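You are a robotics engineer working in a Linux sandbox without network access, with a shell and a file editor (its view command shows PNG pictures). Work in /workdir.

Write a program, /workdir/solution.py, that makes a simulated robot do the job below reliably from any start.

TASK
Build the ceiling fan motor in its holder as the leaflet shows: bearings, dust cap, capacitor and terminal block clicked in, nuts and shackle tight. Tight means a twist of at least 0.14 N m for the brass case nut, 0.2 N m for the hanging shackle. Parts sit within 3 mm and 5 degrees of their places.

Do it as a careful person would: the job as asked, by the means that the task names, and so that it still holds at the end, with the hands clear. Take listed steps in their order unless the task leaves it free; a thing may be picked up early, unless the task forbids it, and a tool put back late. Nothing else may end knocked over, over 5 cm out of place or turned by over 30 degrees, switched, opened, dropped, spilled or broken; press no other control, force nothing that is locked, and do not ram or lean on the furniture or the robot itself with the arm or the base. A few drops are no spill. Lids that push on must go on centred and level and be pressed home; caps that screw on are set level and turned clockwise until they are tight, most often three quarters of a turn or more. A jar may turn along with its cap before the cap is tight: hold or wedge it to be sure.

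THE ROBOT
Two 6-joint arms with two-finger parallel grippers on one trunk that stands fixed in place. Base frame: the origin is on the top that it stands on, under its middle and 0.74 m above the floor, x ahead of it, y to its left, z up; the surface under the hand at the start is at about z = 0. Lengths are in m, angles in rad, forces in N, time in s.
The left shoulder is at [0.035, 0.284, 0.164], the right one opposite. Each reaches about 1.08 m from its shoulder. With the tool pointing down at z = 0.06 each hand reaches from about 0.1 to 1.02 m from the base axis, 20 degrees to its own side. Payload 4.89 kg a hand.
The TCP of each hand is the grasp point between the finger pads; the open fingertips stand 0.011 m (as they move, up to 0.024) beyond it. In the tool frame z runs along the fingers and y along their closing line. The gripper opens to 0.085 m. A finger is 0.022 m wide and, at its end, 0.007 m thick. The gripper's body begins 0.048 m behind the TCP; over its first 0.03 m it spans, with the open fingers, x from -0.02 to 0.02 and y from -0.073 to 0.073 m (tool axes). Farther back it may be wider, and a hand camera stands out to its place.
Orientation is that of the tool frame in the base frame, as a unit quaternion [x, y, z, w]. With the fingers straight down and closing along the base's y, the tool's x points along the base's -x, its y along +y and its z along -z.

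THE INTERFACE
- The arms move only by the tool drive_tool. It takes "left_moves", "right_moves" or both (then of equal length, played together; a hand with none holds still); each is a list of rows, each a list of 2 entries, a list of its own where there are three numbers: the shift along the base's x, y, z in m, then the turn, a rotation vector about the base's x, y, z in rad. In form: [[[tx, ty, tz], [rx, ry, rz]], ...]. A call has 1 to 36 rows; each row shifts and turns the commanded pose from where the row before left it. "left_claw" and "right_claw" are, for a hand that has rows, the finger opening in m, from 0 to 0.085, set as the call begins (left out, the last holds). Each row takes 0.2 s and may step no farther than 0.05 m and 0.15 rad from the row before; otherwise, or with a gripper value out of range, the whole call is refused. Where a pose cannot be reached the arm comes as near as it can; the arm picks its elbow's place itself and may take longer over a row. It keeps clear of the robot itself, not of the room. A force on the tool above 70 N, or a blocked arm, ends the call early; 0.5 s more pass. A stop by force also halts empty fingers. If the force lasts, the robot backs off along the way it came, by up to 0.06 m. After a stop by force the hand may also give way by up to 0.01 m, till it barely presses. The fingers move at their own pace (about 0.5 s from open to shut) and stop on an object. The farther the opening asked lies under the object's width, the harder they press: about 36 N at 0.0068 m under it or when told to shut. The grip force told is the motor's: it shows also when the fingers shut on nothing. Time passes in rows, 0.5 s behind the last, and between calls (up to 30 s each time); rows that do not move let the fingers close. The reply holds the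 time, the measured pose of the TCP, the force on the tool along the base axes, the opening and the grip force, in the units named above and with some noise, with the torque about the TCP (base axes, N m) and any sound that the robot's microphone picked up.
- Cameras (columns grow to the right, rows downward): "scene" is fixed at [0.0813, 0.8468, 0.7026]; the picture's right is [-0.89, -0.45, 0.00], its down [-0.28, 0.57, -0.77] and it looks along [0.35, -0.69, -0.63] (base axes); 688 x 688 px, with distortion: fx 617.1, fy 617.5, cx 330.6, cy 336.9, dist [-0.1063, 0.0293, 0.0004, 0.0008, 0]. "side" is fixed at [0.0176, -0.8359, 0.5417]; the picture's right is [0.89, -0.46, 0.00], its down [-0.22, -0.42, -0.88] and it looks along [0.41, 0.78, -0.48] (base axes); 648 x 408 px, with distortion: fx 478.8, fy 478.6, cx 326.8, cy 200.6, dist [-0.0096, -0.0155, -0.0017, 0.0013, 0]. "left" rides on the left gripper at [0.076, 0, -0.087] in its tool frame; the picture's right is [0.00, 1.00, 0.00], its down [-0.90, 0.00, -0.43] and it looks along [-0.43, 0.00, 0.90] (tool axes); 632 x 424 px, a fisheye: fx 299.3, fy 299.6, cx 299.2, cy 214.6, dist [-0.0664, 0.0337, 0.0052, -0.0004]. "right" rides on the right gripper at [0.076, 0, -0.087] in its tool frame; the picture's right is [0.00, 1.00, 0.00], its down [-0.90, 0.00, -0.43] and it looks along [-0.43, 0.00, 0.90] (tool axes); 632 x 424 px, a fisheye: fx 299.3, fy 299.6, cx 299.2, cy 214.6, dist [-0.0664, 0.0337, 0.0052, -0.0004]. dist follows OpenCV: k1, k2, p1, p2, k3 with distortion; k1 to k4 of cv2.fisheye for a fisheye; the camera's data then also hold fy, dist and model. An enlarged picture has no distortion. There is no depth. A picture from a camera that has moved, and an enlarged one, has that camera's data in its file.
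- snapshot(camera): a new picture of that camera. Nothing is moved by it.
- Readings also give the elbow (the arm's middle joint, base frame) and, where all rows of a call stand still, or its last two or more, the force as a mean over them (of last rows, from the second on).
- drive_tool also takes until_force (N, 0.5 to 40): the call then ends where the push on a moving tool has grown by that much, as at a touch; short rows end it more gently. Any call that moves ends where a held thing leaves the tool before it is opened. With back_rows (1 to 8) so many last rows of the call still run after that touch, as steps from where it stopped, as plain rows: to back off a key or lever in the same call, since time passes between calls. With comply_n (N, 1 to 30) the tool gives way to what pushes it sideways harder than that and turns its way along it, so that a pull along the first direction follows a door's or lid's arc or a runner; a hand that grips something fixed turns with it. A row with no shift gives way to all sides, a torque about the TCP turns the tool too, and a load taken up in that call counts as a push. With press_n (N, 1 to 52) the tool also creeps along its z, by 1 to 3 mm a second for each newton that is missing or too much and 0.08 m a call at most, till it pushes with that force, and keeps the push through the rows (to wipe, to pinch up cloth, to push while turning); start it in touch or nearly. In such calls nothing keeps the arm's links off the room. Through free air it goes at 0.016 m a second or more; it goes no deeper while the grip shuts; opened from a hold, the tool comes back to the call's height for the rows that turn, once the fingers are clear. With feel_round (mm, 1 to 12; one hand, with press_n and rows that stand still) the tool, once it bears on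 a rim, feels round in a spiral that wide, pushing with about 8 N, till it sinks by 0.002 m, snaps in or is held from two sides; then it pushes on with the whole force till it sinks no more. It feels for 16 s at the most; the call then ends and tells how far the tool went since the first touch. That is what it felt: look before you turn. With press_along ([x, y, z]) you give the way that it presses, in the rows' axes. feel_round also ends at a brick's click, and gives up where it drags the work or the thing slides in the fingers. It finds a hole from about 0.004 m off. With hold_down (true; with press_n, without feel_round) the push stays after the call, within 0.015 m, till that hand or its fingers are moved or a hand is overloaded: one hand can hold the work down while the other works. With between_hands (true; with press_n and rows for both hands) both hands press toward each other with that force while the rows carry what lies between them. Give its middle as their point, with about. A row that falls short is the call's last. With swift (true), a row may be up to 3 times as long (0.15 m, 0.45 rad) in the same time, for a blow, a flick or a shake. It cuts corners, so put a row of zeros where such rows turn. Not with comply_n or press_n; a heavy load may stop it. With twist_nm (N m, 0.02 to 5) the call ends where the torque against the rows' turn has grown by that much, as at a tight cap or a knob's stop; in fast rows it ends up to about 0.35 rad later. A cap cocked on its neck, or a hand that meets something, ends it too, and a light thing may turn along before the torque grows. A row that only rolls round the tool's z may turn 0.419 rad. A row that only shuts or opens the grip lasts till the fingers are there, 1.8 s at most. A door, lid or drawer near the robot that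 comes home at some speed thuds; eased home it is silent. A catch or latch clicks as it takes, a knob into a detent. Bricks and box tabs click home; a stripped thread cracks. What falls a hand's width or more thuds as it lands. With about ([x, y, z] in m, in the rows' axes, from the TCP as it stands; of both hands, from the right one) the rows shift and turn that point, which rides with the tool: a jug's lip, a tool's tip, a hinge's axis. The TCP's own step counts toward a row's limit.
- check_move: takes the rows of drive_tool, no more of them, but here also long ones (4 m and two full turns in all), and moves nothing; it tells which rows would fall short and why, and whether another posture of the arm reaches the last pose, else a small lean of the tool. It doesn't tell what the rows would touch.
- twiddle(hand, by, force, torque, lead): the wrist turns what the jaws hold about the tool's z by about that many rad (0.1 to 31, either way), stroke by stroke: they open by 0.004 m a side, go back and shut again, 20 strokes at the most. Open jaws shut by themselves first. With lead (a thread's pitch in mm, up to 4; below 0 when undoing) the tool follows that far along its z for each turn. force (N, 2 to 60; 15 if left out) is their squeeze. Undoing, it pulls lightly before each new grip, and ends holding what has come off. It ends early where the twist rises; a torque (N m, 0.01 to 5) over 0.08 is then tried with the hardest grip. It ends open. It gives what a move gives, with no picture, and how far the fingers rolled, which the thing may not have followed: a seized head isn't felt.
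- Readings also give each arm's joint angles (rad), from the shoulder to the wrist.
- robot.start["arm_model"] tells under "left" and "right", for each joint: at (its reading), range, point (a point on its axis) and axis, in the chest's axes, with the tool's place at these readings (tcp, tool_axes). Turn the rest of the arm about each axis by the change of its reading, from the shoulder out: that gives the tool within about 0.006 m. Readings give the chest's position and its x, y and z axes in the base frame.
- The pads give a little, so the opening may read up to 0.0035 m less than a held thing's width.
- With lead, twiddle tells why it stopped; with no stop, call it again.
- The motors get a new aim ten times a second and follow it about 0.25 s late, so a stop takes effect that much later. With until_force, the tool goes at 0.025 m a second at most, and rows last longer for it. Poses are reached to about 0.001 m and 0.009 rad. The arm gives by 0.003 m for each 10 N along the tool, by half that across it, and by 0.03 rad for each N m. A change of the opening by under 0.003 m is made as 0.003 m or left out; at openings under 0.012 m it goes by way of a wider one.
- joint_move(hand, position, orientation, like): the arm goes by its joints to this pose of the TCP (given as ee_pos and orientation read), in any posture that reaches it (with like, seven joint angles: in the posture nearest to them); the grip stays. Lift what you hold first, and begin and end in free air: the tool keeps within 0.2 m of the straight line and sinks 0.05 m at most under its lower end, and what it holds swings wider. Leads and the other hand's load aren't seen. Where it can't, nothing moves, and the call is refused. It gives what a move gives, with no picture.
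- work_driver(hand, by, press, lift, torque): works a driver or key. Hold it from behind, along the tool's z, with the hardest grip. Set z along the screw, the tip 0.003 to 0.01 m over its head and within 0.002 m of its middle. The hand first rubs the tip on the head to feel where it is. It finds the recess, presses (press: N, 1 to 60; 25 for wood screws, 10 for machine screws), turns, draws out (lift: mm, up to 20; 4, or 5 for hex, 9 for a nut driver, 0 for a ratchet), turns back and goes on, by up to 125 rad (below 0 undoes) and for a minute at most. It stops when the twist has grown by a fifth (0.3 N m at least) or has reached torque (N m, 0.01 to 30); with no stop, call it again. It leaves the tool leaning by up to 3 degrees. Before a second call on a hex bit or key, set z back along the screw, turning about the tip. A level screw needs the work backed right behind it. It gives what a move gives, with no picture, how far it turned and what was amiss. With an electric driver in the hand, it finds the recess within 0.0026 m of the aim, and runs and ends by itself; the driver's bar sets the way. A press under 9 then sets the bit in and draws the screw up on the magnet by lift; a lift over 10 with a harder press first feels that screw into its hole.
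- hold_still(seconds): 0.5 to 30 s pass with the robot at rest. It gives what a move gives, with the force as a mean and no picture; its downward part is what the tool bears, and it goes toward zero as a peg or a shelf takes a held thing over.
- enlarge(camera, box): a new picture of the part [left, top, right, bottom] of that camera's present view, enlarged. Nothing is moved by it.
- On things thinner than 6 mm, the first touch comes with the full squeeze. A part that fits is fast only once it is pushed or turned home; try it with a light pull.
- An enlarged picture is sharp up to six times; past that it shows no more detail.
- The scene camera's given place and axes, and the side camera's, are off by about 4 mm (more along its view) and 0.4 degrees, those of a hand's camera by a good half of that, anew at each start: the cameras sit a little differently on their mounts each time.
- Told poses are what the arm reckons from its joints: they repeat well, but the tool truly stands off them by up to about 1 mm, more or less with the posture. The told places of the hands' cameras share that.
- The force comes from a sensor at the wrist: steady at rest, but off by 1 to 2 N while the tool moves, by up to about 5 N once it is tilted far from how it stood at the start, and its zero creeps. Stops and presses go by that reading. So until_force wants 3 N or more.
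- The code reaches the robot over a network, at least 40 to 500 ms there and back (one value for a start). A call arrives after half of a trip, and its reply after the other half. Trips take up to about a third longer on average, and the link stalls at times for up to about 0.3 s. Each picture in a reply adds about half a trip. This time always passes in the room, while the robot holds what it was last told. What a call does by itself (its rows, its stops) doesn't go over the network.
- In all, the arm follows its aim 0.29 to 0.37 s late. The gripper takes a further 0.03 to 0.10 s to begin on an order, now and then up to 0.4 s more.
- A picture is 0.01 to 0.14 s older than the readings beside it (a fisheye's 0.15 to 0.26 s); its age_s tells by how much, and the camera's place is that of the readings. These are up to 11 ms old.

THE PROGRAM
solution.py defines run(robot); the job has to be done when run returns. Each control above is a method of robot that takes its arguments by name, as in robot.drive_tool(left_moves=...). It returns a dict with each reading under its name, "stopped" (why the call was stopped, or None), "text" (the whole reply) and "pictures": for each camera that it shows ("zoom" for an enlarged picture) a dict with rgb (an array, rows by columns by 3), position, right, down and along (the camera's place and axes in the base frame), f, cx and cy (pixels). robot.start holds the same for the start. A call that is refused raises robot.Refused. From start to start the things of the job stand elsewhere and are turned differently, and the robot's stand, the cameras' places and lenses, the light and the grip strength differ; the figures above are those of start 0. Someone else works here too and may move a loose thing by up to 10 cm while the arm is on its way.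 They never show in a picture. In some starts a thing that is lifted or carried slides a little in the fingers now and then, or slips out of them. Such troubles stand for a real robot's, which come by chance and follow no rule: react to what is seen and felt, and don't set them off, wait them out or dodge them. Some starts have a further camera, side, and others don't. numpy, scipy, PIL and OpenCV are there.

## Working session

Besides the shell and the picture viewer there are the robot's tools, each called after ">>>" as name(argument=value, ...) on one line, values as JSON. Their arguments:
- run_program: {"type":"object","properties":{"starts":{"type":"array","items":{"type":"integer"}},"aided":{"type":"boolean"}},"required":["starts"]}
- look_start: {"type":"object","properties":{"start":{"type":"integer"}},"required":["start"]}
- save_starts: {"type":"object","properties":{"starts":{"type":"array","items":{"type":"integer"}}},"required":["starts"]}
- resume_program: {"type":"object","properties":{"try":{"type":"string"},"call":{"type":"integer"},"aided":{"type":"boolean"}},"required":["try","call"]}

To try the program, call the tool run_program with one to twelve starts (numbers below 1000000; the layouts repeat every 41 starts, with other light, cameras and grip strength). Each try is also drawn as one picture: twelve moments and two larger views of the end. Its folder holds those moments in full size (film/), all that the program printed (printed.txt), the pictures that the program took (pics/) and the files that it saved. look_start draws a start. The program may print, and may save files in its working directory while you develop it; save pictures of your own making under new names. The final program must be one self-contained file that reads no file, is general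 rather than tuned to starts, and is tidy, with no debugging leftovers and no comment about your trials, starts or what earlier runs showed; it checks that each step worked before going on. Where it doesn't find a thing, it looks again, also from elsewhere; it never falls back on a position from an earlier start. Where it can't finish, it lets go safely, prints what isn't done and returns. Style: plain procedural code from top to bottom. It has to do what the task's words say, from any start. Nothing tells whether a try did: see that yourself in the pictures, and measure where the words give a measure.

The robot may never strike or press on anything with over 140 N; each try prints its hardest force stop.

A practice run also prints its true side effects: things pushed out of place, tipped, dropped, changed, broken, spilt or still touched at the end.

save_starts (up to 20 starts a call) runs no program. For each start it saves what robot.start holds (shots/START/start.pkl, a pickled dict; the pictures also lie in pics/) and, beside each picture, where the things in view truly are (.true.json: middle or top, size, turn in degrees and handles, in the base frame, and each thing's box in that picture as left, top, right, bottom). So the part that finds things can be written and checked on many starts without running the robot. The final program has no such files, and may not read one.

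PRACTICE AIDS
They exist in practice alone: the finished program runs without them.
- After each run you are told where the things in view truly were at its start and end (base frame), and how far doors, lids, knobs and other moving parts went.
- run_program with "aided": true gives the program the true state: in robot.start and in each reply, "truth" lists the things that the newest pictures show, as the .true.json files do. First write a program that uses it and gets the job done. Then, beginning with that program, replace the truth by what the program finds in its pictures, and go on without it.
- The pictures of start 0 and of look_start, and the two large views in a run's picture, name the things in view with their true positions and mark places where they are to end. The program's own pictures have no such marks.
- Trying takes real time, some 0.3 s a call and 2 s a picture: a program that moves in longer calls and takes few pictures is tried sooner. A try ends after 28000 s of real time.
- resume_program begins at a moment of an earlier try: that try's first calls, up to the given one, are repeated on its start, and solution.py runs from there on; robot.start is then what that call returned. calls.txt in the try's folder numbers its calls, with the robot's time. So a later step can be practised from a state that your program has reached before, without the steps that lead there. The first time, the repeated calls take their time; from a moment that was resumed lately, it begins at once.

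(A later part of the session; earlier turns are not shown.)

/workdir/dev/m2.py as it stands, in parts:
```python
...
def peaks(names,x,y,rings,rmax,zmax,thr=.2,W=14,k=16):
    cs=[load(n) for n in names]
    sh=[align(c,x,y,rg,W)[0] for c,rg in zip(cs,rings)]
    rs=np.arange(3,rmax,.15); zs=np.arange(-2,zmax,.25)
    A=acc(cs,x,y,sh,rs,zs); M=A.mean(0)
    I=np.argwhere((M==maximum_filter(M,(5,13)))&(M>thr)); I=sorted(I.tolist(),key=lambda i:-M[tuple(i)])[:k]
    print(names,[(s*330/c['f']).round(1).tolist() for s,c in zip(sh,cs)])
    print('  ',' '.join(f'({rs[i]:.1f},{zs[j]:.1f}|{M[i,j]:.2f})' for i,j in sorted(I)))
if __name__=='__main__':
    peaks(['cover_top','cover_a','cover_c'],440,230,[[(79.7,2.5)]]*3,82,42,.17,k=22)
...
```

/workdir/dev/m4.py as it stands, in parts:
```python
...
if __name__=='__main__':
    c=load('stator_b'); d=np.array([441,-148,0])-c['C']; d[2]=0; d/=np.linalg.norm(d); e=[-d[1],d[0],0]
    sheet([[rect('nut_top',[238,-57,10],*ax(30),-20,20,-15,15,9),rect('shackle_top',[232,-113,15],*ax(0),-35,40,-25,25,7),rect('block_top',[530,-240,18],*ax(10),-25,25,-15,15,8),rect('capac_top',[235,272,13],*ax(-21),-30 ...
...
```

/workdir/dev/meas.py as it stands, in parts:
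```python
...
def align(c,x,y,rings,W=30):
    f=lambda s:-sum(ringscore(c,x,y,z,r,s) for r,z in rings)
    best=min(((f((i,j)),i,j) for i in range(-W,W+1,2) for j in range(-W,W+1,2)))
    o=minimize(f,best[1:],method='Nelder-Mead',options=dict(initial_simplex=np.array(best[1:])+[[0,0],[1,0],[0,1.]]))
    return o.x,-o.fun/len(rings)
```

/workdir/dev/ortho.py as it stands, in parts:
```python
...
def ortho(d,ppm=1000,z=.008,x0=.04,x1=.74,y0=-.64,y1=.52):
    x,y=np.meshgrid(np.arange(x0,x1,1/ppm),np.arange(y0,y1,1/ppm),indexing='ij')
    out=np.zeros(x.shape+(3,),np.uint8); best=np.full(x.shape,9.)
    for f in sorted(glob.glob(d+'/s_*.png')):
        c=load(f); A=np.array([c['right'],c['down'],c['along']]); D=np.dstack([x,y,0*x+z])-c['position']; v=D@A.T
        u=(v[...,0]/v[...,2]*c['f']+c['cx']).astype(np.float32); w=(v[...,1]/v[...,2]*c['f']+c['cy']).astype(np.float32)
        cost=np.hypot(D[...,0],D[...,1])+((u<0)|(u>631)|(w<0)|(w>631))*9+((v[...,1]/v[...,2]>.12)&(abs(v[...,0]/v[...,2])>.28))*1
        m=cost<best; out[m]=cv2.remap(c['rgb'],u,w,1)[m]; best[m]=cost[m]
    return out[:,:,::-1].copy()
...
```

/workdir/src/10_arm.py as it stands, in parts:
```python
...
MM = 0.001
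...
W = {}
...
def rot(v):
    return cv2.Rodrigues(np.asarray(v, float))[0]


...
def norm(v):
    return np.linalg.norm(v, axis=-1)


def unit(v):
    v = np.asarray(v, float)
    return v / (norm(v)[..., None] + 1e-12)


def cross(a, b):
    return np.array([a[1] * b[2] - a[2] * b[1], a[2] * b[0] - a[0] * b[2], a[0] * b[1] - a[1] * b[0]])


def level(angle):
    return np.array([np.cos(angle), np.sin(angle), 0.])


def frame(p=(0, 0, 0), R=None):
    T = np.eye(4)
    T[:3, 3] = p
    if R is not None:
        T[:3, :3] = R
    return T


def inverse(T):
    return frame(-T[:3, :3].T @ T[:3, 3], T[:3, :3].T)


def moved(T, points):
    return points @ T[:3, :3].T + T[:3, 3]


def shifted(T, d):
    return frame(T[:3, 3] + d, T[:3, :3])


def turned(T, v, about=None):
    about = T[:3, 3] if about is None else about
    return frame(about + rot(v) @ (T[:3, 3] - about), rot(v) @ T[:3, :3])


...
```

View /workdir/dev/m.png

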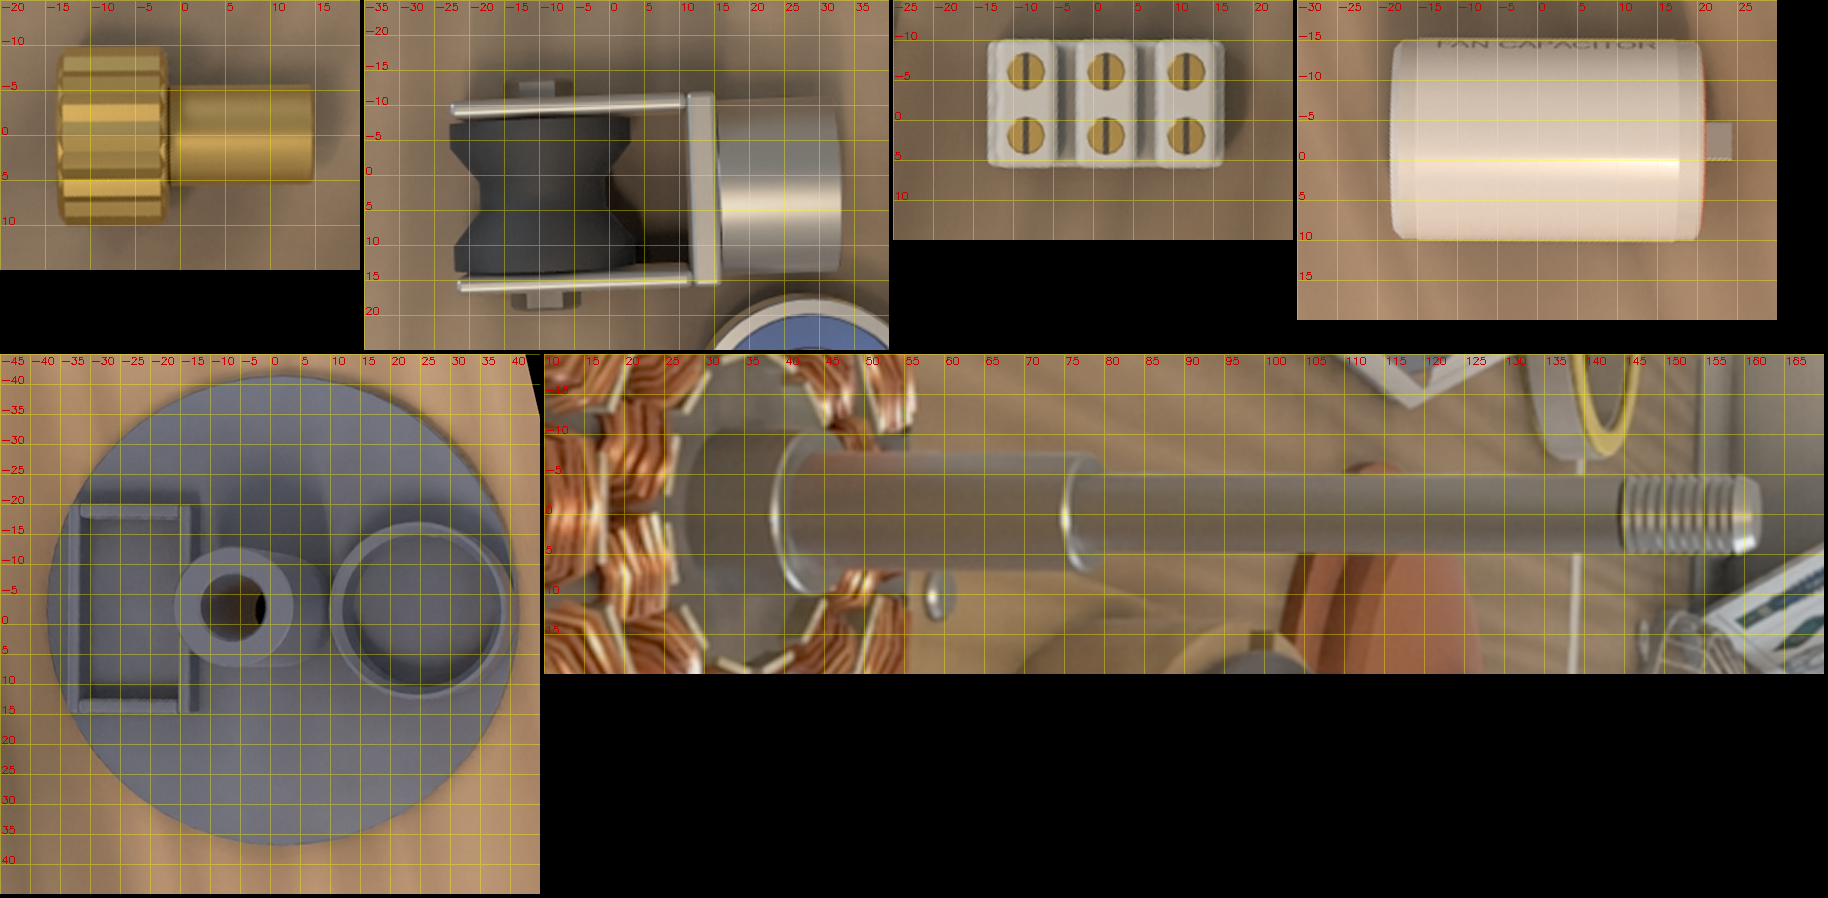

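```bash
cd /workdir; cat > src/20_shapes.py <<'EOF'


# ---------------------------------------------------------------- the parts' shapes (in mm, z up as they are fitted)

def lathe(*profile, at=(0, 0, 0), turn=(0, 0, 0), sides=32, stretch=(1, 1)):
    """A turned body. The profile runs outwards, up and inwards: (radius, height[, paint from here on])."""
    paint = []
    for point in profile:
        paint.append(point[2] if len(point) > 2 else paint[-1])
    rz = np.array([point[:2] for point in profile], float)
    a = (np.arange(sides) + 0.5) * 2 * np.pi / sides
    ring = np.c_[np.cos(a), np.sin(a)] * stretch * (1 + (np.pi / sides) ** 2 / 3 if sides > 6 else 1)
    grid = np.dstack([rz[:, None, :1] * ring, np.repeat(rz[:, 1:], sides, 1)])
    return (grid @ rot(turn).T + at) * MM, paint


def brick(x0, x1, y0, y1, z0, z1, paint):
    return lathe((0, z0, paint), (2 ** 0.5, z0), (2 ** 0.5, z1), (0, z1), sides=4,
                 at=((x0 + x1) / 2, (y0 + y1) / 2, 0), stretch=((x1 - x0) / 2, (y1 - y0) / 2))


def rod(r, z0, z1, paint, sides=16, **place):
    return lathe((0, z0, paint), (r, z0), (r, z1), (0, z1), sides=sides, **place)


def shape(pieces, step):
    """Faces of the pieces, and samples of their edges and of their skin, about step mm apart."""
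    faces, edges, skin = [], [], []
    for grid, paint in pieces:
        quads = np.stack([grid, np.roll(grid, -1, 1), np.roll(grid, (-1, -1), (0, 1)), np.roll(grid, -1, 0)], 2)
        normals = np.cross(quads[:, :, 2] - quads[:, :, 0], quads[:, :, 3] - quads[:, :, 1])
        real, normals, sides = norm(normals)[:, 0] > 1e-10, unit(normals), grid.shape[1]
        for i in np.flatnonzero(real):
            faces.append(quads[i])
            a, b, c, d = quads[i].transpose(1, 0, 2)
            crease = normals[i, 0] @ normals[i - 1, 0] < 0.93 or paint[i] != paint[i - 1]
            for p, q, beside, sharp in ((a, b, normals[i - 1], crease), (a, d, np.roll(normals[i], 1, 0), sides <= 6)):
                length = norm(q - p).max()
                if length > 1e-5 and np.abs(beside - normals[i]).max() + (q is b) * sharp > 1e-6:
                    count = int(length / step / MM) + 1
                    for s in (np.arange(count) + 0.5) / count:
                        edges.append(np.c_[p + s * (q - p), unit(q - p), normals[i], beside,
                                           np.full(sides, sharp), norm(q - p) / count])
            rows = int(norm(d - a).max() / step / MM) + 1
            for t in (np.arange(rows) + 0.5) / rows:
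                p, q = a + t * (d - a), b + t * (c - b)
                count = int(norm(q - p).max() / step / MM) + 1
                for s in (np.arange(count) + 0.5) / count:
                    skin.append(np.c_[p + s * (q - p), normals[i], norm(q - p) * norm(d - a) / count / rows,
                                      np.full(sides, list(PAINTS).index(paint[i]))])
    edges, skin = np.vstack(edges), np.vstack(skin)
    cloud = np.vstack([edges[edges[:, 12] > 0, :3], skin[:, :3]])
    cloud = cloud[np.unique(np.round(cloud / step / MM), axis=0, return_index=True)[1]]
    low, high = cloud.min(0), cloud.max(0)
    return dict(faces=np.vstack(faces), edges=edges, skin=skin, cloud=cloud, middle=(low + high) / 2,
                height=high[2], size=norm(cloud - (low + high) / 2).max())


# Each paint's ranges of log brightness, log red/green and log green/blue, against those of the bench top.
PAINTS = {'any': None,
          'brass': ((-1.6, 1.2), (-0.3, 0.25), (0.33, 2.0)),
          'yellow': ((-0.3, 1.0), (-0.3, 0.1), (0.33, 1.2)),
          'copper': ((-0.9, 0.6), (0.25, 0.8), (-0.1, 0.5)),
          'coil': ((-1.5, 0.6), (0.25, 1.0), (0.1, 1.5)),
          'red': ((-0.6, 0.8), (0.15, 1.0), (-0.6, 0.0)),
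          'blue': ((-0.7, 0.7), (-1.0, -0.4), (-1.3, -0.6)),
          'navy': ((-1.3, 0.0), (-0.7, -0.25), (-1.0, -0.45)),
          'black': ((-3.0, -0.85), (-0.6, -0.05), (-0.7, -0.05)),
          'white': ((0.1, 1.2), (-0.45, -0.1), (-0.5, -0.1)),
          'steel': ((-0.4, 1.2), (-0.45, -0.1), (-0.55, -0.1)),
          'iron': ((-1.5, 0.1), (-0.45, -0.1), (-0.5, -0.1))}

STUD_RADIUS = 73
STUDS = [level(a)[:2] * STUD_RADIUS for a in np.radians([0, 120, 240])]
FLANGE = 41.0
WASHER_PITCH = 46


def bearing(bore, seal, outer, height, paint):
    return [lathe((bore + 0.7, 0, 'steel'), (seal[0], 0, paint), (seal[1], 0, 'steel'), (outer - 0.4, 0, 'any'),
                  (outer, 0.4), (outer, height - 0.4), (outer - 0.4, height, 'steel'), (seal[1], height, paint),
                  (seal[0], height, 'steel'), (bore + 0.7, height, 'any'), (bore, height - 0.7), (bore, 0.7))]


def build_shapes():
    across = (np.pi / 2, 0, 0)
    case = [lathe((0, 12, 'any'), (50, 12), (62, FLANGE - 2.5), (80, FLANGE - 2.5), (80, FLANGE, 'iron'),
                  (63.7, FLANGE), (63.7, 43.8), (61.5, 43.8), (60.3, 42.5), (60.3, 30), (53, 30), (38, 16), (21, 16),
                  (21, 27), (17.3, 27), (16.1, 25.8), (16.1, 21), (11, 21), (11, 16), (0, 16), sides=64)]
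    case += [rod(2.5, FLANGE, FLANGE + 20, 'any', at=(x, y, 0)) for x, y in STUDS]
    shaft = lathe((0, 0, 'any'), (5.9, 0), (5.9, 15), (10, 15), (10, 38), (7.4, 38), (7.4, 73.5), (4.9, 73.5),
                  (4.9, 154.2), (4.1, 155), (0, 155))
    pocket = [brick(-33, -31, -17, 17, 2, 7, 'navy'), brick(-14.5, -12.5, -17, 17, 2, 7, 'navy'),
              brick(-31, -14.5, -17, -15, 2, 7, 'navy'), brick(-31, -14.5, 15, 17, 2, 7, 'navy')]
    pieces = {
        'case': (case, 4),
        'holder': ([brick(-90, 90, -90, 90, 0, 10, 'any'),
                    lathe((66, 10, 'any'), (86, 10), (86, 37), (66, 37), sides=48)], 4),
        'tray': ([brick(-65, 65, -75, 75, 0, 12, 'any'), brick(1, 9, -66, 66, 12, 20, 'any')]
                 + [rod(r, 12, 22, 'any', at=(x, y, 0)) for x, y, r in
                    ((-37, -22, 2.3), (-37, 14, 2.3), (-37, 50, 2.3), (45, -38, 4.5), (45, 14, 4.5), (45, 52, 6.5))], 4),
        'stand': ([lathe((10, 0, 'any'), (44, 0), (44, 17), (10, 17))], 4),
        'red bearing': (bearing(6.05, (8.15, 13.75), 16, 10, 'red'), 2.5),
        'blue bearing': (bearing(7.5, (9.9, 15), 17.5, 11, 'blue'), 2.5),
        'rotor ring': ([lathe((50, 0, 'any'), (60, 0), (60, 19), (58.8, 20, 'yellow'), (51.5, 20, 'any'), (49.4, 19),
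                              (49.4, 1), sides=64)], 4),
        'stator': ([shaft, lathe((10, 20, 'any'), (48.5, 20), (48.5, 30), (44, 30, 'coil'), (36, 33), (28, 33),
                                 (19, 30, 'any'), (10, 30), sides=48)], 3),
        'spacer': ([lathe((8.3, 0, 'brass'), (10.7, 0), (10.7, 14), (8.3, 14), (7.65, 13.3), (7.65, 0.7))], 2.5),
        'cover': ([lathe((61, 0, 'copper'), (80, 0), (80, 2.3), (63.9, 2.3), (63.9, 11), (61.6, 14.5), (42, 20.5),
                         (22, 23, 'any'), (22, 34.3), (21.4, 35), (18.7, 35), (17.7, 33.8), (17.7, 28), (12, 28),
                         (12, 21), sides=64)]
                  + [rod(3.2, 2.3, 2.35, 'any', at=(x, y, 0)) for x, y in STUDS], 4),
        'washer': ([lathe((3, 0, 'steel'), (8, 0, 'any'), (8, 2, 'steel'), (3, 2, 'any'))], 2),
        'nut': ([lathe((0, 14, 'any'), (3, 14), (3, 0, 'brass'), (5.5, 0), (5.5, 16), (9.9, 16), (9.9, 28), (0, 28))], 2),
        'dust cap': ([lathe((22.3, 0, 'any'), (25, 0), (25, 11.3), (24.3, 12, 'steel'), (8.25, 12, 'any'), (8.25, 10),
                            (22.3, 10))], 3),
        'carrier plate': ([lathe((5.2, 0, 'navy'), (40, 0), (40, 2), (9.4, 2), (9.4, 27), (5.2, 27, 'any'), sides=48),
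                           lathe((12.9, 2, 'navy'), (14.8, 2), (14.8, 9), (12.9, 9), at=(24, 0, 0))] + pocket, 3),
        'terminal block': ([brick(-8, 8, -14.8, 14.8, 0, 13, 'white')]
                           + [brick(-8, 8, y - 4, y + 4, 13, 17, 'white') for y in (-10.4, 0, 10.4)]
                           + [rod(2.3, 17, 17.1, 'any', 8, at=(x, y, 0)) for x in (-4, 4) for y in (-10, 0, 10)], 2),
        'capacitor': ([lathe((0, 0, 'white'), (11.8, 0), (12.6, 0.8), (12.6, 38), (11.5, 38, 'red'), (0, 38)),
                       rod(2.5, 38, 42, 'any', 8)], 2.5),
        'sleeve': ([lathe((5.8, 0, 'black'), (9.4, 0), (9.4, 27), (5.8, 27), (5.15, 26.3), (5.15, 0.7))], 2.5),
        'canopy': ([lathe((41, 0, 'copper'), (43, 0), (43, 42), (36.7, 53.2), (14.6, 56), (14.6, 67.2), (13.8, 68),
                          (4.9, 68, 'any'), (4.9, 54), (41, 42), sides=48)], 4),
        'shackle': ([lathe((0, 14, 'any'), (5, 14), (5, 0), (12.3, 0), (12.3, 17.5), (0, 17.5)),
                     brick(-13, 13, -13.2, 13.2, 17.5, 21.5, 'any'), brick(-13, 13, -13.2, -11.2, 21.5, 53.5, 'any'),
                     brick(-13, 13, 11.2, 13.2, 21.5, 53.5, 'any'), rod(4.2, -16.5, 16.5, 'any', 8, at=(0, 0, 41.5), turn=across),
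                     lathe((0, -11, 'black'), (13, -11), (13, -7), (9, -2), (9, 2), (13, 7), (13, 11), (0, 11),
                           at=(0, 0, 41.5), turn=across, sides=24)], 2.5)}
    return {kind: shape(*made) for kind, made in pieces.items()}
EOF
cat > src/30_sight.py <<'EOF'


# ---------------------------------------------------------------- pictures and matching shapes to them

def project(pic, points):
    v = (points - pic['eye']) @ pic['axes'].T
    return v[..., :2] / v[..., 2:] * pic['f'] + pic['centre']


def ray_at(pic, uv):
    return unit(np.r_[(np.asarray(uv) - pic['centre']) / pic['f'], 1] @ pic['axes'])


def on_level(pic, uv, z):
    ray = ray_at(pic, uv)
    return pic['eye'] + ray * (z - pic['eye'][2]) / ray[2]


def in_view(pic, points, border=4):
    uv = project(pic, points)
    ahead = (points - pic['eye']) @ pic['axes'][2] > 0.02
    return ahead & (uv.min(-1) > border) & (uv.max(-1) < len(pic['rgb']) - 1 - border)


def hidden(eye, points, faces):
    """Which points lie behind one of the faces, seen from the eye."""
    corners = (faces - eye).astype(np.float32)
    normals = np.cross(corners[:, 2] - corners[:, 0], corners[:, 3] - corners[:, 1])
    front = (normals * corners[:, 0]).sum(1) < 0
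    corners, normals = corners[front], normals[front]
    rays = ((points - eye) * (1 - 0.0006 / norm(points - eye))[:, None]).astype(np.float32)
    hit = rays @ normals.T < (normals * corners[:, 0]).sum(1)
    for i in range(4):
        hit &= rays @ np.cross(corners[:, i], corners[:, i - 1] - corners[:, i]).T >= 0
    return hit.any(1)


def seen(form, T, pic, points):
    """Which of a shape's points (in its own frame) the picture shows."""
    world = moved(T, points)
    good = in_view(pic, world)
    good[good] = ~hidden(moved(inverse(T), pic['eye']), points[good], form['faces'])
    for screen in pic['screens']:
        good[good] = ~hidden(pic['eye'], world[good], screen)
    return good


def thinned(rows, most):
    return rows if len(rows) <= most else rows[(np.arange(most) * 0.618034 % 1 * len(rows)).astype(int)]


def outline(form, T, pic, most=900):
    """The shape's edges in the picture: their points, pixels, normals in the picture and lengths."""
    e = form['edges']
    to_eye = moved(inverse(T), pic['eye']) - e[:, :3]
    one, two = (e[:, 6:9] * to_eye).sum(1) > 0, (e[:, 9:12] * to_eye).sum(1) > 0
    e = thinned(e[(one != two) | (one & (e[:, 12] > 0))], most)
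    e = e[seen(form, T, pic, e[:, :3])]
    points = moved(T, e[:, :3])
    uv = project(pic, points)
    along = project(pic, points + e[:, 3:6] @ T[:3, :3].T * MM) - uv
    return points, uv, unit(along)[:, ::-1] * [1, -1], norm(along) * e[:, 13]


def painted(form, T, pic, most=300):
    """The shape's painted skin in the picture: pixels, paints and areas."""
    s = form['skin']
    facing = (s[:, 3:6] * unit(moved(inverse(T), pic['eye']) - s[:, :3])).sum(1)
    s = thinned(np.c_[s, facing][(facing > 0.1) & (s[:, 7] > 0)], most)
    s = s[seen(form, T, pic, s[:, :3])]
    return project(pic, moved(T, s[:, :3])), s[:, 7].astype(int), s[:, 6] * s[:, 8]


def tones(rgb):
    r, g, b = np.moveaxis(rgb.astype(np.float32) + 4, -1, 0)
    return np.stack([np.log(r + g + b), np.log(r / g), np.log(g / b)], -1)


def paint_map(tone, paint):
    """How well each pixel's tone matches a paint, from 0 to 1."""
    out = np.ones(tone.shape[:-1], np.float32)
    for i, ((low, high), soft) in enumerate(zip(PAINTS[paint], (0.3, 0.08, 0.1))):
        out *= np.clip(np.minimum(tone[..., i] - low, high - tone[..., i]) / soft + 0.5, 0, 1)
    return out


def layer(pic, shrink, name):
    """A map made from the picture at 1/shrink of its size: a paint's share, or the edges' doubled direction."""
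    if (shrink, name) not in pic['layers']:
        small = cv2.resize(pic['rgb'].astype(np.float32), None, fx=1 / shrink, fy=1 / shrink, interpolation=cv2.INTER_AREA)
        if name == 'edges':
            soft = cv2.GaussianBlur(np.sqrt(small + 4), (0, 0), 0.7)
            gx, gy = cv2.Sobel(soft, -1, 1, 0) / 8, cv2.Sobel(soft, -1, 0, 1) / 8
            xx, xy, yy = (gx * gx).sum(2), (gx * gy).sum(2), (gy * gy).sum(2)
            out = np.dstack([xx - yy, 2 * xy]) / (xx + yy + 0.06 + 0.12 * np.sqrt(xx + yy))[..., None]
        else:
            out = paint_map(tones(cv2.GaussianBlur(small, (0, 0), 0.7)) - W['bench'][pic['hand']], name)[..., None]
        pic['layers'][shrink, name] = np.pad(out, ((64, 64), (64, 64), (0, 0)))
    return pic['layers'][shrink, name]


def slide_sum(image, uv, weights, shrink, reach):
    """The weighted sum of a layer at the pixels, for every shift of them up to reach."""
    u, v = np.round((uv + 0.5) / shrink - 0.5).astype(int).T + 64 - reach
    windows = np.lib.stride_tricks.sliding_window_view(image, (2 * reach + 1,) * 2, (0, 1))
    return np.tensordot(weights.astype(np.float32), windows[v, u], 2)


def match_map(form, T, pic, shrink, reach):
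    """How well the shape matches the picture, by edges and by paint, for every shift of it up to reach."""
    _, uv, n, length = outline(form, T, pic, 500)
    if len(uv) < 20:
        return np.zeros((2 * reach + 1,) * 2)
    doubled = np.c_[n[:, 0] ** 2 - n[:, 1] ** 2, 2 * n[:, 0] * n[:, 1]] * (length / length.sum())[:, None]
    score = slide_sum(layer(pic, shrink, 'edges'), uv, doubled, shrink, reach)
    uv, paint, area = painted(form, T, pic)
    if len(uv) < 5:
        return score
    for i in set(paint):
        weights = area[paint == i, None] / area.sum()
        score += 0.5 * slide_sum(layer(pic, shrink, list(PAINTS)[i]), uv[paint == i], weights, shrink, reach)
    return score / 1.5


def shrink_for(pic, T, cell):
    return max(1, int(round(cell * pic['f'] / norm(T[:3, 3] - pic['eye']))))


def match(form, T, pics, cell=0.4 * MM):
    return float(np.mean([match_map(form, T, pic, shrink_for(pic, T, cell), 0)[0, 0] for pic in pics]))


def search(form, poses, pic, reach, cell=0.6 * MM):
    """Each pose slid level to where it matches the picture best: (score, pose), the best first."""
    found = []
    for T in poses:
        middle = moved(T, form['middle'])
        shrink = shrink_for(pic, T, cell)
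        cells = min(int(reach * pic['f'] / norm(middle - pic['eye']) / shrink) + 1, 62)
        score = match_map(form, T, pic, shrink, cells)
        v, u = np.unravel_index(score.argmax(), score.shape)
        there = on_level(pic, project(pic, middle) + (np.array([u, v]) - cells) * shrink, middle[2])
        found.append((float(score.max()), shifted(T, there - middle)))
    return sorted(found, key=lambda item: -item[0])


def edge_offsets(form, T, pic, reach):
    """For the shape's edge points: which way and how far (m) the picture's nearest edge lies, and a weight."""
    points, uv, n, length = outline(form, T, pic)
    if len(points) < 20:
        return np.zeros((0, 3)), np.zeros((0, 3)), np.zeros(0), np.zeros(0)
    scale = pic['f'] / np.median((points - pic['eye']) @ pic['axes'][2])
    sigma = max(reach * scale, 1.)
    step = max(0.5, sigma / 5)
    blur = round(max(0.7, step), 1)
    if blur not in pic['layers']:
        pic['layers'][blur] = cv2.GaussianBlur(np.sqrt(pic['rgb'].astype(np.float32) + 4), (0, 0), blur)
    d = np.arange(-14, 15) * step
    profile = 0
    for side in (-2, 0, 2):
        at = (uv[:, None] + d[:, None] * n[:, None] + side * n[:, None, ::-1] * [1, -1]).astype(np.float32)
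        profile = profile + cv2.remap(pic['layers'][blur], at, None, cv2.INTER_LINEAR, borderMode=cv2.BORDER_REPLICATE)
    slope = norm(profile[:, 2:] - profile[:, :-2]) / (6 * step) * max(blur, 1)
    before, here, after, d = slope[:, :-2], slope[:, 1:-1], slope[:, 2:], d[2:-2]
    merit = (here >= before) * (here > after) * here ** 2 / (here ** 2 + 0.06) * np.exp(-0.5 * (d / sigma) ** 2)
    i, j = np.arange(len(points)), merit.argmax(1)
    offset = d[j] + step * 0.5 * (after - before)[i, j] / np.maximum((2 * here - before - after)[i, j], 1e-6)
    v = (points - pic['eye']) @ pic['axes'].T
    way = np.c_[n, -(n * v[:, :2]).sum(1) / v[:, 2]] @ pic['axes']
    return points, way, np.clip(offset, d[0], d[-1]) * v[:, 2] / pic['f'], merit[i, j] * length / length.sum()


def robust_step(J, offset, weight, reach, prior, drift):
    """The least squares step that moves edges by their offsets, held back by a prior, with outliers faded out."""
    step = np.zeros(J.shape[1])
    for _ in range(4):
        w = weight / (1 + ((offset - J @ step) / (0.5 * reach)) ** 2) * 40 / (0.15 * MM) ** 2
        step = np.linalg.solve(J.T @ (J * w[:, None]) + prior, J.T @ (w * offset) - prior @ drift)
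    return step


def fit(form, T, pics, slack, axes=np.eye(3), reaches=(1.2, 0.8, 0.5, 0.35, 0.25)):
    """The pose near T that puts the shape's edges on those of the pictures.

    slack: how far it may be from T, in mm along and degrees about the three axes."""
    both = np.kron(np.eye(2), axes)
    prior = both @ np.diag((np.array(slack) * np.repeat([MM, np.pi / 180], 3)) ** -2.) @ both.T
    drift = np.zeros(6)
    for reach in reaches:
        middle = moved(T, form['middle'])
        points, way, offset, weight = map(np.concatenate, zip(*[edge_offsets(form, T, p, reach * MM) for p in pics]))
        step = robust_step(np.c_[way, np.cross(points - middle, way)], offset, weight, reach * MM, prior, drift)
        T = shifted(turned(T, step[3:], middle), step[:3])
        drift += step
    return T
EOF
cat > dev/lib.py <<'EOF'
import glob, json, time, os, sys, pickle
for f in sorted(glob.glob('/workdir/src/*.py')): exec(compile(open(f).read(), f, 'exec'))
W['shapes']=SH=build_shapes(); W['bench']={}
def load(f,hand=None):
    c=json.load(open(f[:-4]+'.json')); rgb=np.ascontiguousarray(cv2.imread(f)[:,:,::-1])
    hand=hand or ('left' if 'left' in f else 'right')
    return dict(rgb=rgb,eye=np.array(c['position']),axes=np.array([c['right'],c['down'],c['along']]),f=c['f'],centre=np.array([c['cx'],c['cy']]),screens=[],layers={},hand=hand,name=f)
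def overlay(form,T,pic,size=420,crop=True):
    _,uv,n,l=outline(form,T,pic,3000)
    c=project(pic,moved(T,form['middle'])); r=form['size']*1.15*pic['f']/norm(moved(T,form['middle'])-pic['eye'])
    if not crop: c=np.array([316,316.]); r=316
    k=size/2/r; im=cv2.warpAffine(pic['rgb'][:,:,::-1].copy(),np.array([[k,0,size/2-k*c[0]],[0,k,size/2-k*c[1]]]),(size,size),flags=2)
    im=(255*(im/255.)**.75).astype(np.uint8)
    for p in (uv-c)*k+size/2: cv2.circle(im,(int(p[0]*8),int(p[1]*8)),6,(0,255,0),-1,cv2.LINE_AA,3)
    return im
def sheet(ims,cols):
    ims=list(ims)
    while len(ims)%cols: ims.append(0*ims[0])
    cv2.imwrite('/workdir/dev/m.png',np.vstack([np.hstack(ims[i:i+cols]) for i in range(0,len(ims),cols)]))
def label(im,t): cv2.putText(im,t,(2,12),0,.42,(0,255,255),1); return im
EOF
cat > dev/t1.py <<'EOF'
exec(open('/workdir/dev/lib.py').read())
D='/workdir/runs/005_start0/'
ref=np.median(tones(load(D+'sleeve_top.png')['rgb']).reshape(-1,3),0); W['bench']={'left':ref,'right':ref}
def at(k,c,R): return frame(np.array(c)*MM-R@SH[k]['middle'],R)
Rz=lambda d: rot([0,0,np.radians(d)]); Ry=rot([0,np.pi/2,0])
L=[('case',['case_top','case_b','case_c'],frame([.363,.035,0])),('holder',['case_top','case_c'],frame([.363,.035,0])),('tray',['tray_top','tray_a'],frame([.433,-.302,0])),
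('shackle',['shackle_top','shackle_b'],at('shackle',[237,-115,13],Rz(182)@Ry)),('terminal block',['block_top','block_b'],frame([.531,-.238,0],Rz(100))),
('carrier plate',['plate_top','plate_b'],frame([.204,.397,0],Rz(-13))),('stator',['coil_b'],frame([.441,-.148,.0045])),('capacitor',['capac_b'],at('capacitor',[238,273,12.6],Rz(-21)@Ry))]
ims=[]
for k,ns,T in L:
    for n in ns:
        p=load(D+n+'.png'); t=time.time(); s,T1=search(SH[k],[T],p,.008)[0]; t1=time.time(); T2=fit(SH[k],T1,[p],[3,3,.5,.2,.2,3]); 
        print(k,n,round(s,2),round(match(SH[k],T2,[p]),2),(T2[:3,3]*1000).round(1),round(t1-t,3),round(time.time()-t1,3))
        ims.append(label(overlay(SH[k],T2,p,390,k not in('case','stator','holder')),n))
sheet(ims,5)
EOF
python3 dev/t1.py
```

```text
case case_top 0.59 0.6 [365.3  29.7   0.6] 0.04 0.031
case case_b 0.61 0.47 [3.639e+02 3.970e+01 1.000e-01] 0.012 0.06
case case_c 0.48 0.37 [ 3.679e+02  3.490e+01 -1.000e-01] 0.011 0.053
holder case_top 0.38 0.37 [3.637e+02 2.800e+01 3.000e-01] 0.025 0.013
holder case_c 0.5 0.36 [ 3.67e+02  3.00e+01 -1.00e-01] 0.008 0.034
tray tray_top 0.6 0.5 [ 4.350e+02 -3.048e+02  1.000e-01] 0.008 0.033
tray tray_a 0.49 0.32 [ 4.318e+02 -3.053e+02  4.000e-01] 0.007 0.036
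shackle shackle_top 0.69 0.68 [ 264.  -113.9   13.1] 0.005 0.021
shackle shackle_b 0.57 0.54 [ 264.8 -114.5   12.9] 0.004 0.019
terminal block block_top 0.77 0.78 [ 531.2 -237.7    0. ] 0.004 0.017
terminal block block_b 0.53 0.54 [ 5.324e+02 -2.357e+02 -3.000e-01] 0.004 0.02
carrier plate plate_top 0.5 0.48 [ 2.050e+02  3.993e+02 -2.000e-01] 0.006 0.025
carrier plate plate_b 0.56 0.53 [205.7 397.1  -0.7] 0.006 0.026
stator coil_b 0.5 0.57 [ 441.1 -149.5    4.3] 0.008 0.028
capacitor capac_b 0.58 0.58 [222.  279.9  12.2] 0.004 0.016
```

View /workdir/dev/m.png

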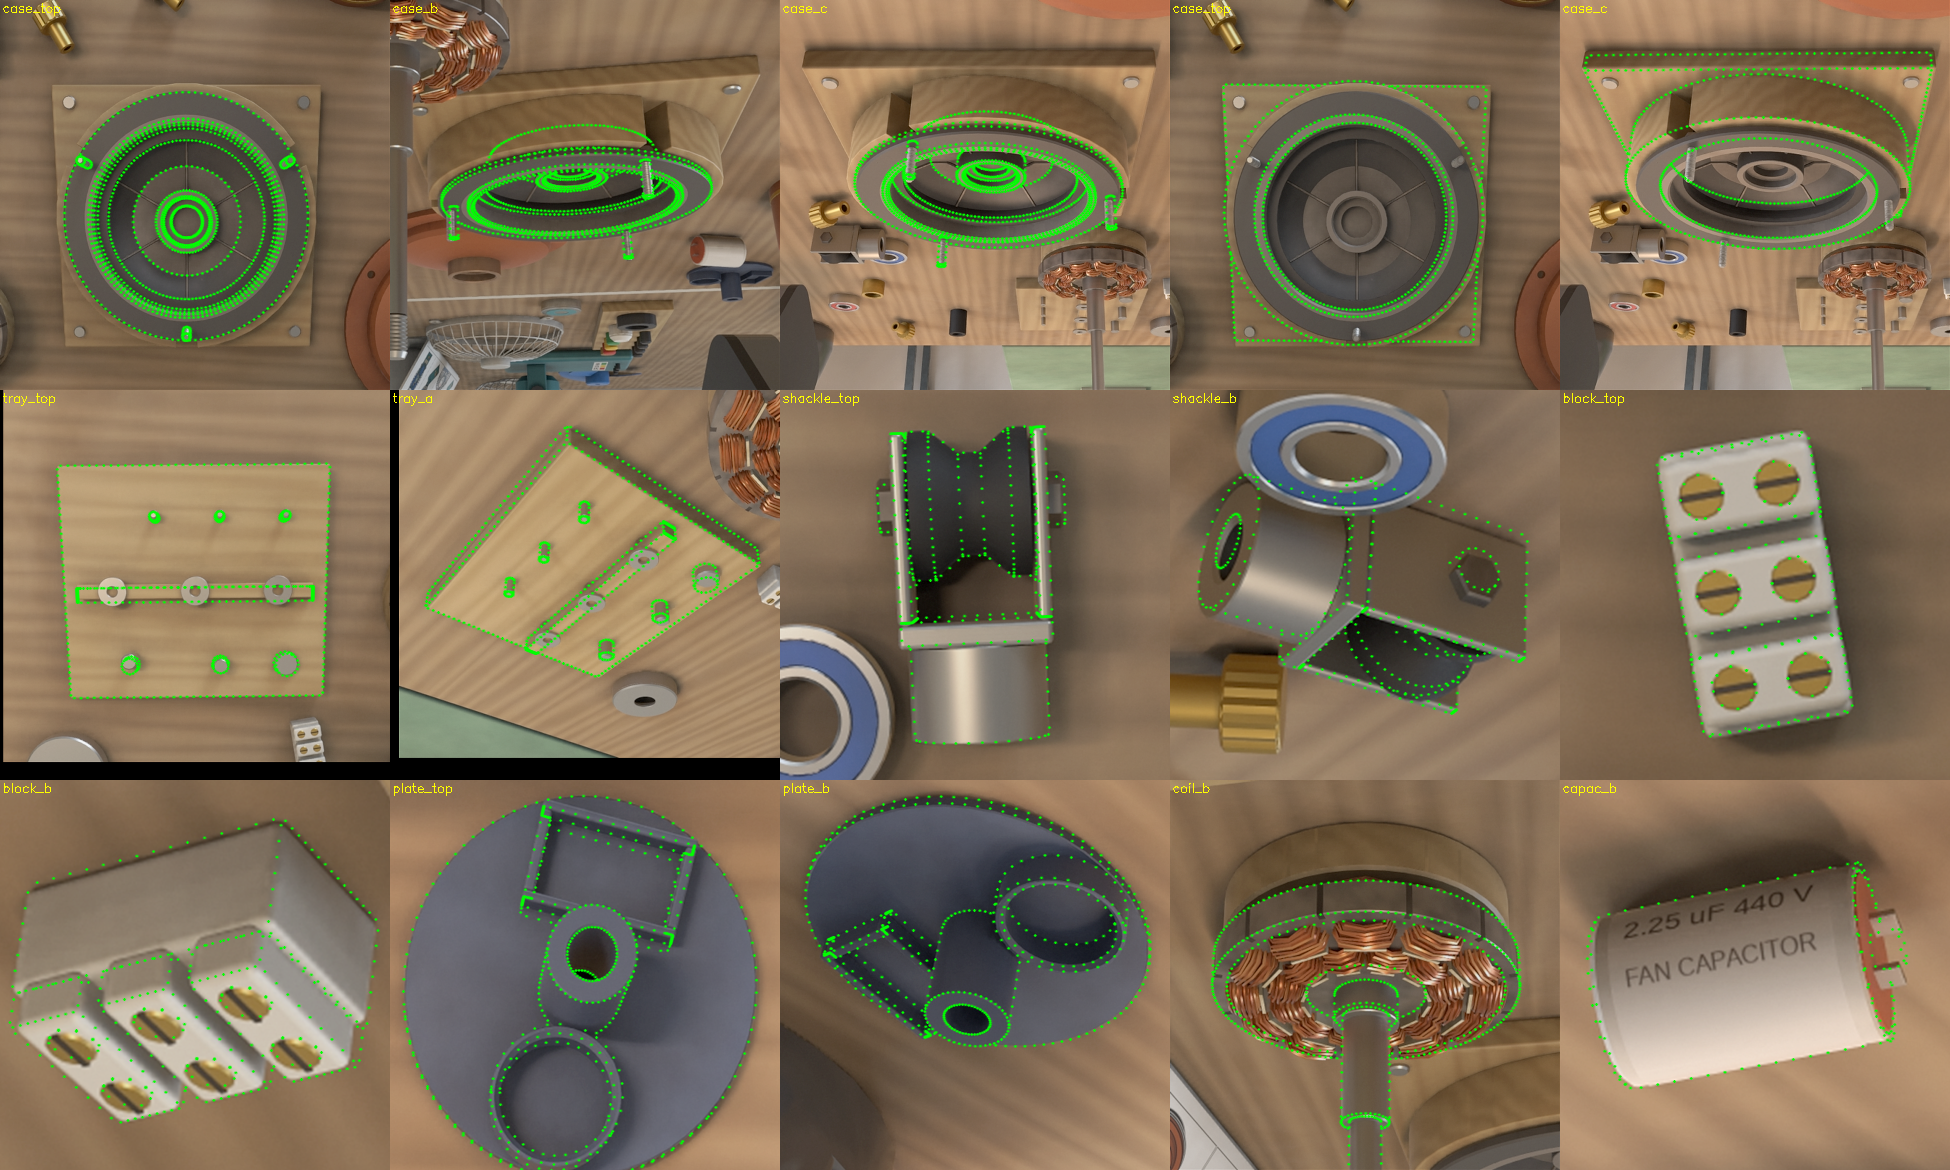

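```bash
cd /workdir/dev; cat > m5.py <<'EOF'
from m2 import *
names=['case_top','case_a','case_b','case_c','boss_top','boss_a','boss_c']
cs=[load(n) for n in names]
x,y=365,30
for z in np.arange(33,40,.5):
    print(z,[ (align(c,x,y,[(79.9,z)],6)[0]*330/c['f']).round(1).tolist() for c in cs[:4]]) if z in(35,36,37) else 0
peaks(names[:4],x,y,[[(79.9,36)]]*4,95,60,.2,W=6,k=22)
peaks(names[4:],x,y,[[(21,22),(17.3,22)]]*3,45,40,.2,W=0,k=14)
EOF
python3 m5.py; cat > t2.py <<'EOF'
exec(open('/workdir/dev/lib.py').read())
D='/workdir/runs/005_start0/'
ref=np.median(tones(load(D+'sleeve_top.png')['rgb']).reshape(-1,3),0); W['bench']={'left':ref,'right':ref}
Rz=lambda d: rot([0,0,np.radians(d)]); Ry=rot([0,np.pi/2,0])
def tune(make,x,pics,T,step=2.5,slack=[2,2,.3,.2,.2,3],search_=True):
    x=dict(x); f=shape(make(**x),step)
    Ts=[search(f,[T],p,.005)[0][1] if search_ else T for p in pics]
    def cost(x):
        f=shape(make(**x),step); s=0
        for p,T in zip(pics,Ts):
            _,_,o,w=edge_offsets(f,T,p,sg); s+=(w*np.exp(-.5*(o/sg)**2)).sum()
        return s/len(pics)
    for sg,ds in ((.5*MM,(-2,-1,-.5,.5,1,2)),(.3*MM,(-.6,-.3,.3,.6)),(.2*MM,(-.3,-.15,.15,.3)),(.2*MM,(-.1,.1))):
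        f=shape(make(**x),step); Ts=[fit(f,T,[p],slack) for p,T in zip(pics,Ts)]
        for k in x:
            x[k]+=max((cost({**x,k:x[k]+d}),d) for d in (0,)+ds)[1]
    print({k:round(v,2) for k,v in x.items()},round(cost(x),2),[(T[:3,3]*1000).round(1).tolist() for T in Ts])
    return f,Ts
L=lambda *n:[load(D+k+'.png') for k in n]
if __name__=='__main__':
  tune(lambda a,b,h,H,c,d,e:[brick(-a,a,-b,b,0,h,'white')]+[brick(-c,c,y-d,y+d,h,H,'white') for y in(-e,0,e)]+[rod(2.3,H,H+.1,'any',8,at=(x,y,0)) for x in(-4,4) for y in(-10,0,10)],dict(a=8,b=14.8,h=13,H=17,c=7.7,d=3.8,e=10),L('block_top','block_a','block_b'),frame([.531,-.238,0],Rz(100)),2)
  tune(lambda t,H,cx,ri,ro,h,bx,a,b,w,g:[lathe((5.2,0,'navy'),(40,0),(40,t),(9.4,t),(9.4,H),(5.2,H)),lathe((ri,t,'navy'),(ro,t),(ro,h),(ri,h),at=(cx,0,0)),brick(bx-a-w,bx-a,-b-w,b+w,t,g,'navy'),brick(bx+a,bx+a+w,-b-w,b+w,t,g,'navy'),brick(bx-a,bx+a,-b-w,-b,t,g,'navy'),brick(bx-a,bx+a,b,b+w,t,g,'navy')],dict(t=2.5,H=27,cx=24,ri=12.9,ro=14.8,h=9,bx=-23,a=8.3,b=15.3,w=2,g=7),L('plate_top','plate_b'),frame([.204,.397,0],Rz(-13)))
  across=(np.pi/2,0,0)
  tune(lambda r,h,g,a,b,H,z,R,e:[lathe((0,14,'any'),(5,14),(5,0),(r,0),(r,h),(0,h)),brick(-a,a,-b,b,h,g,'any'),brick(-a,a,-b,2-b,g,H,'any'),brick(-a,a,b-2,b,g,H,'any'),rod(4.2,-e,e,'any',8,at=(0,0,z),turn=across),lathe((0,-11,'black'),(R,-11),(R,-7),(9,-2),(9,2),(R,7),(R,11),(0,11),at=(0,0,z),turn=across,sides=24)],dict(r=12.3,h=17.5,g=21.5,a=13,b=13.2,H=53.5,z=41.5,R=13,e=16.5),L('shackle_top','shackle_b','shackle_c'),frame([.264,-.114,.013],Rz(182)@Ry))
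  tune(lambda a,b,c,d,R:[lathe((0,0,'any'),(5.9,0),(5.9,15),(10,15),(10,c),(7.4,c),(7.4,d),(4.9,d),(4.9,155),(0,155)),lathe((10,a,'any'),(R,a),(R,b),(10,b),sides=48)],dict(a=20,b=30,c=38,d=73.5,R=48.5),L('coil_b','stator_b','coil_top'),frame([.441,-.148,.0045]),3,[1,1,.1,.1,.1,1])
EOF
python3 t2.py
```

```text
35.0 [[-2.3, -1.9], [3.7, -0.2], [0.1, 1.9], [2.1, -0.1]]
36.0 [[-0.0, 2.6], [4.2, -0.9], [-0.7, 1.4], [2.1, -0.8]]
37.0 [[-0.1, 2.4], [1.2, 5.6], [0.3, 1.6], [2.3, -1.3]]
['case_top', 'case_a', 'case_b', 'case_c'] [[-0.0, 2.6], [4.2, -0.9], [-0.7, 1.4], [2.1, -0.8]]
   (13.3,26.5|0.32) (14.2,26.0|0.32) (15.7,28.5|0.35) (15.9,24.2|0.35) (18.7,26.8|0.43) (53.4,34.0|0.32) (57.9,46.2|0.37) (58.5,38.0|0.32) (58.6,43.2|0.43) (59.1,43.2|0.44) (60.0,44.5|0.42) (60.3,29.0|0.32) (60.4,31.0|0.33) (61.5,42.2|0.47) (63.4,43.5|0.41) (64.3,41.2|0.35) (65.5,42.5|0.34) (80.2,36.0|0.32) (80.8,43.2|0.38) (81.7,43.2|0.37) (81.9,39.8|0.32) (82.6,40.0|0.34)
['boss_top', 'boss_a', 'boss_c'] [[-0.4, 0.4], [-0.0, 0.0], [1.8, 0.1]]
   (10.9,20.2|0.34) (11.1,18.0|0.40) (11.2,12.2|0.30) (16.2,23.0|0.39) (16.6,17.0|0.29) (17.4,24.0|0.45) (17.5,21.8|0.36) (17.8,15.2|0.33) (20.5,29.8|0.27) (21.0,23.8|0.42) (21.3,17.5|0.27) (21.6,14.2|0.30) (21.7,12.0|0.29) (38.4,12.8|0.28)
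{'a': 7.9, 'b': 15.1, 'h': 11.9, 'H': 16.85, 'c': 8.0, 'd': 3.8, 'e': 10} 0.55 [[531.3, -237.7, 0.0], [530.6, -238.4, -0.1], [532.3, -235.7, -0.2]]
{'t': 2.5, 'H': 26.9, 'cx': 24.8, 'ri': 12.65, 'ro': 14.65, 'h': 9.4, 'bx': -24.6, 'a': 7.2, 'b': 15.15, 'w': 0, 'g': 4.8} 0.5 [[205.0, 399.3, -0.6], [205.6, 397.2, -0.6]]
{'r': 11.9, 'h': 17.2, 'g': 21.0, 'a': 13, 'b': 13.2, 'H': 53.0, 'z': 41.8, 'R': 13, 'e': 13.6} 0.42 [[264.2, -114.0, 13.0], [264.4, -113.8, 13.0], [270.6, -101.8, 13.0]]
{'a': 20.5, 'b': 30, 'c': 40.75, 'd': 74.5, 'R': 48.0} 0.58 [[440.9, -151.0, 4.5], [440.9, -151.3, 4.5], [441.9, -148.4, 4.4]]
```

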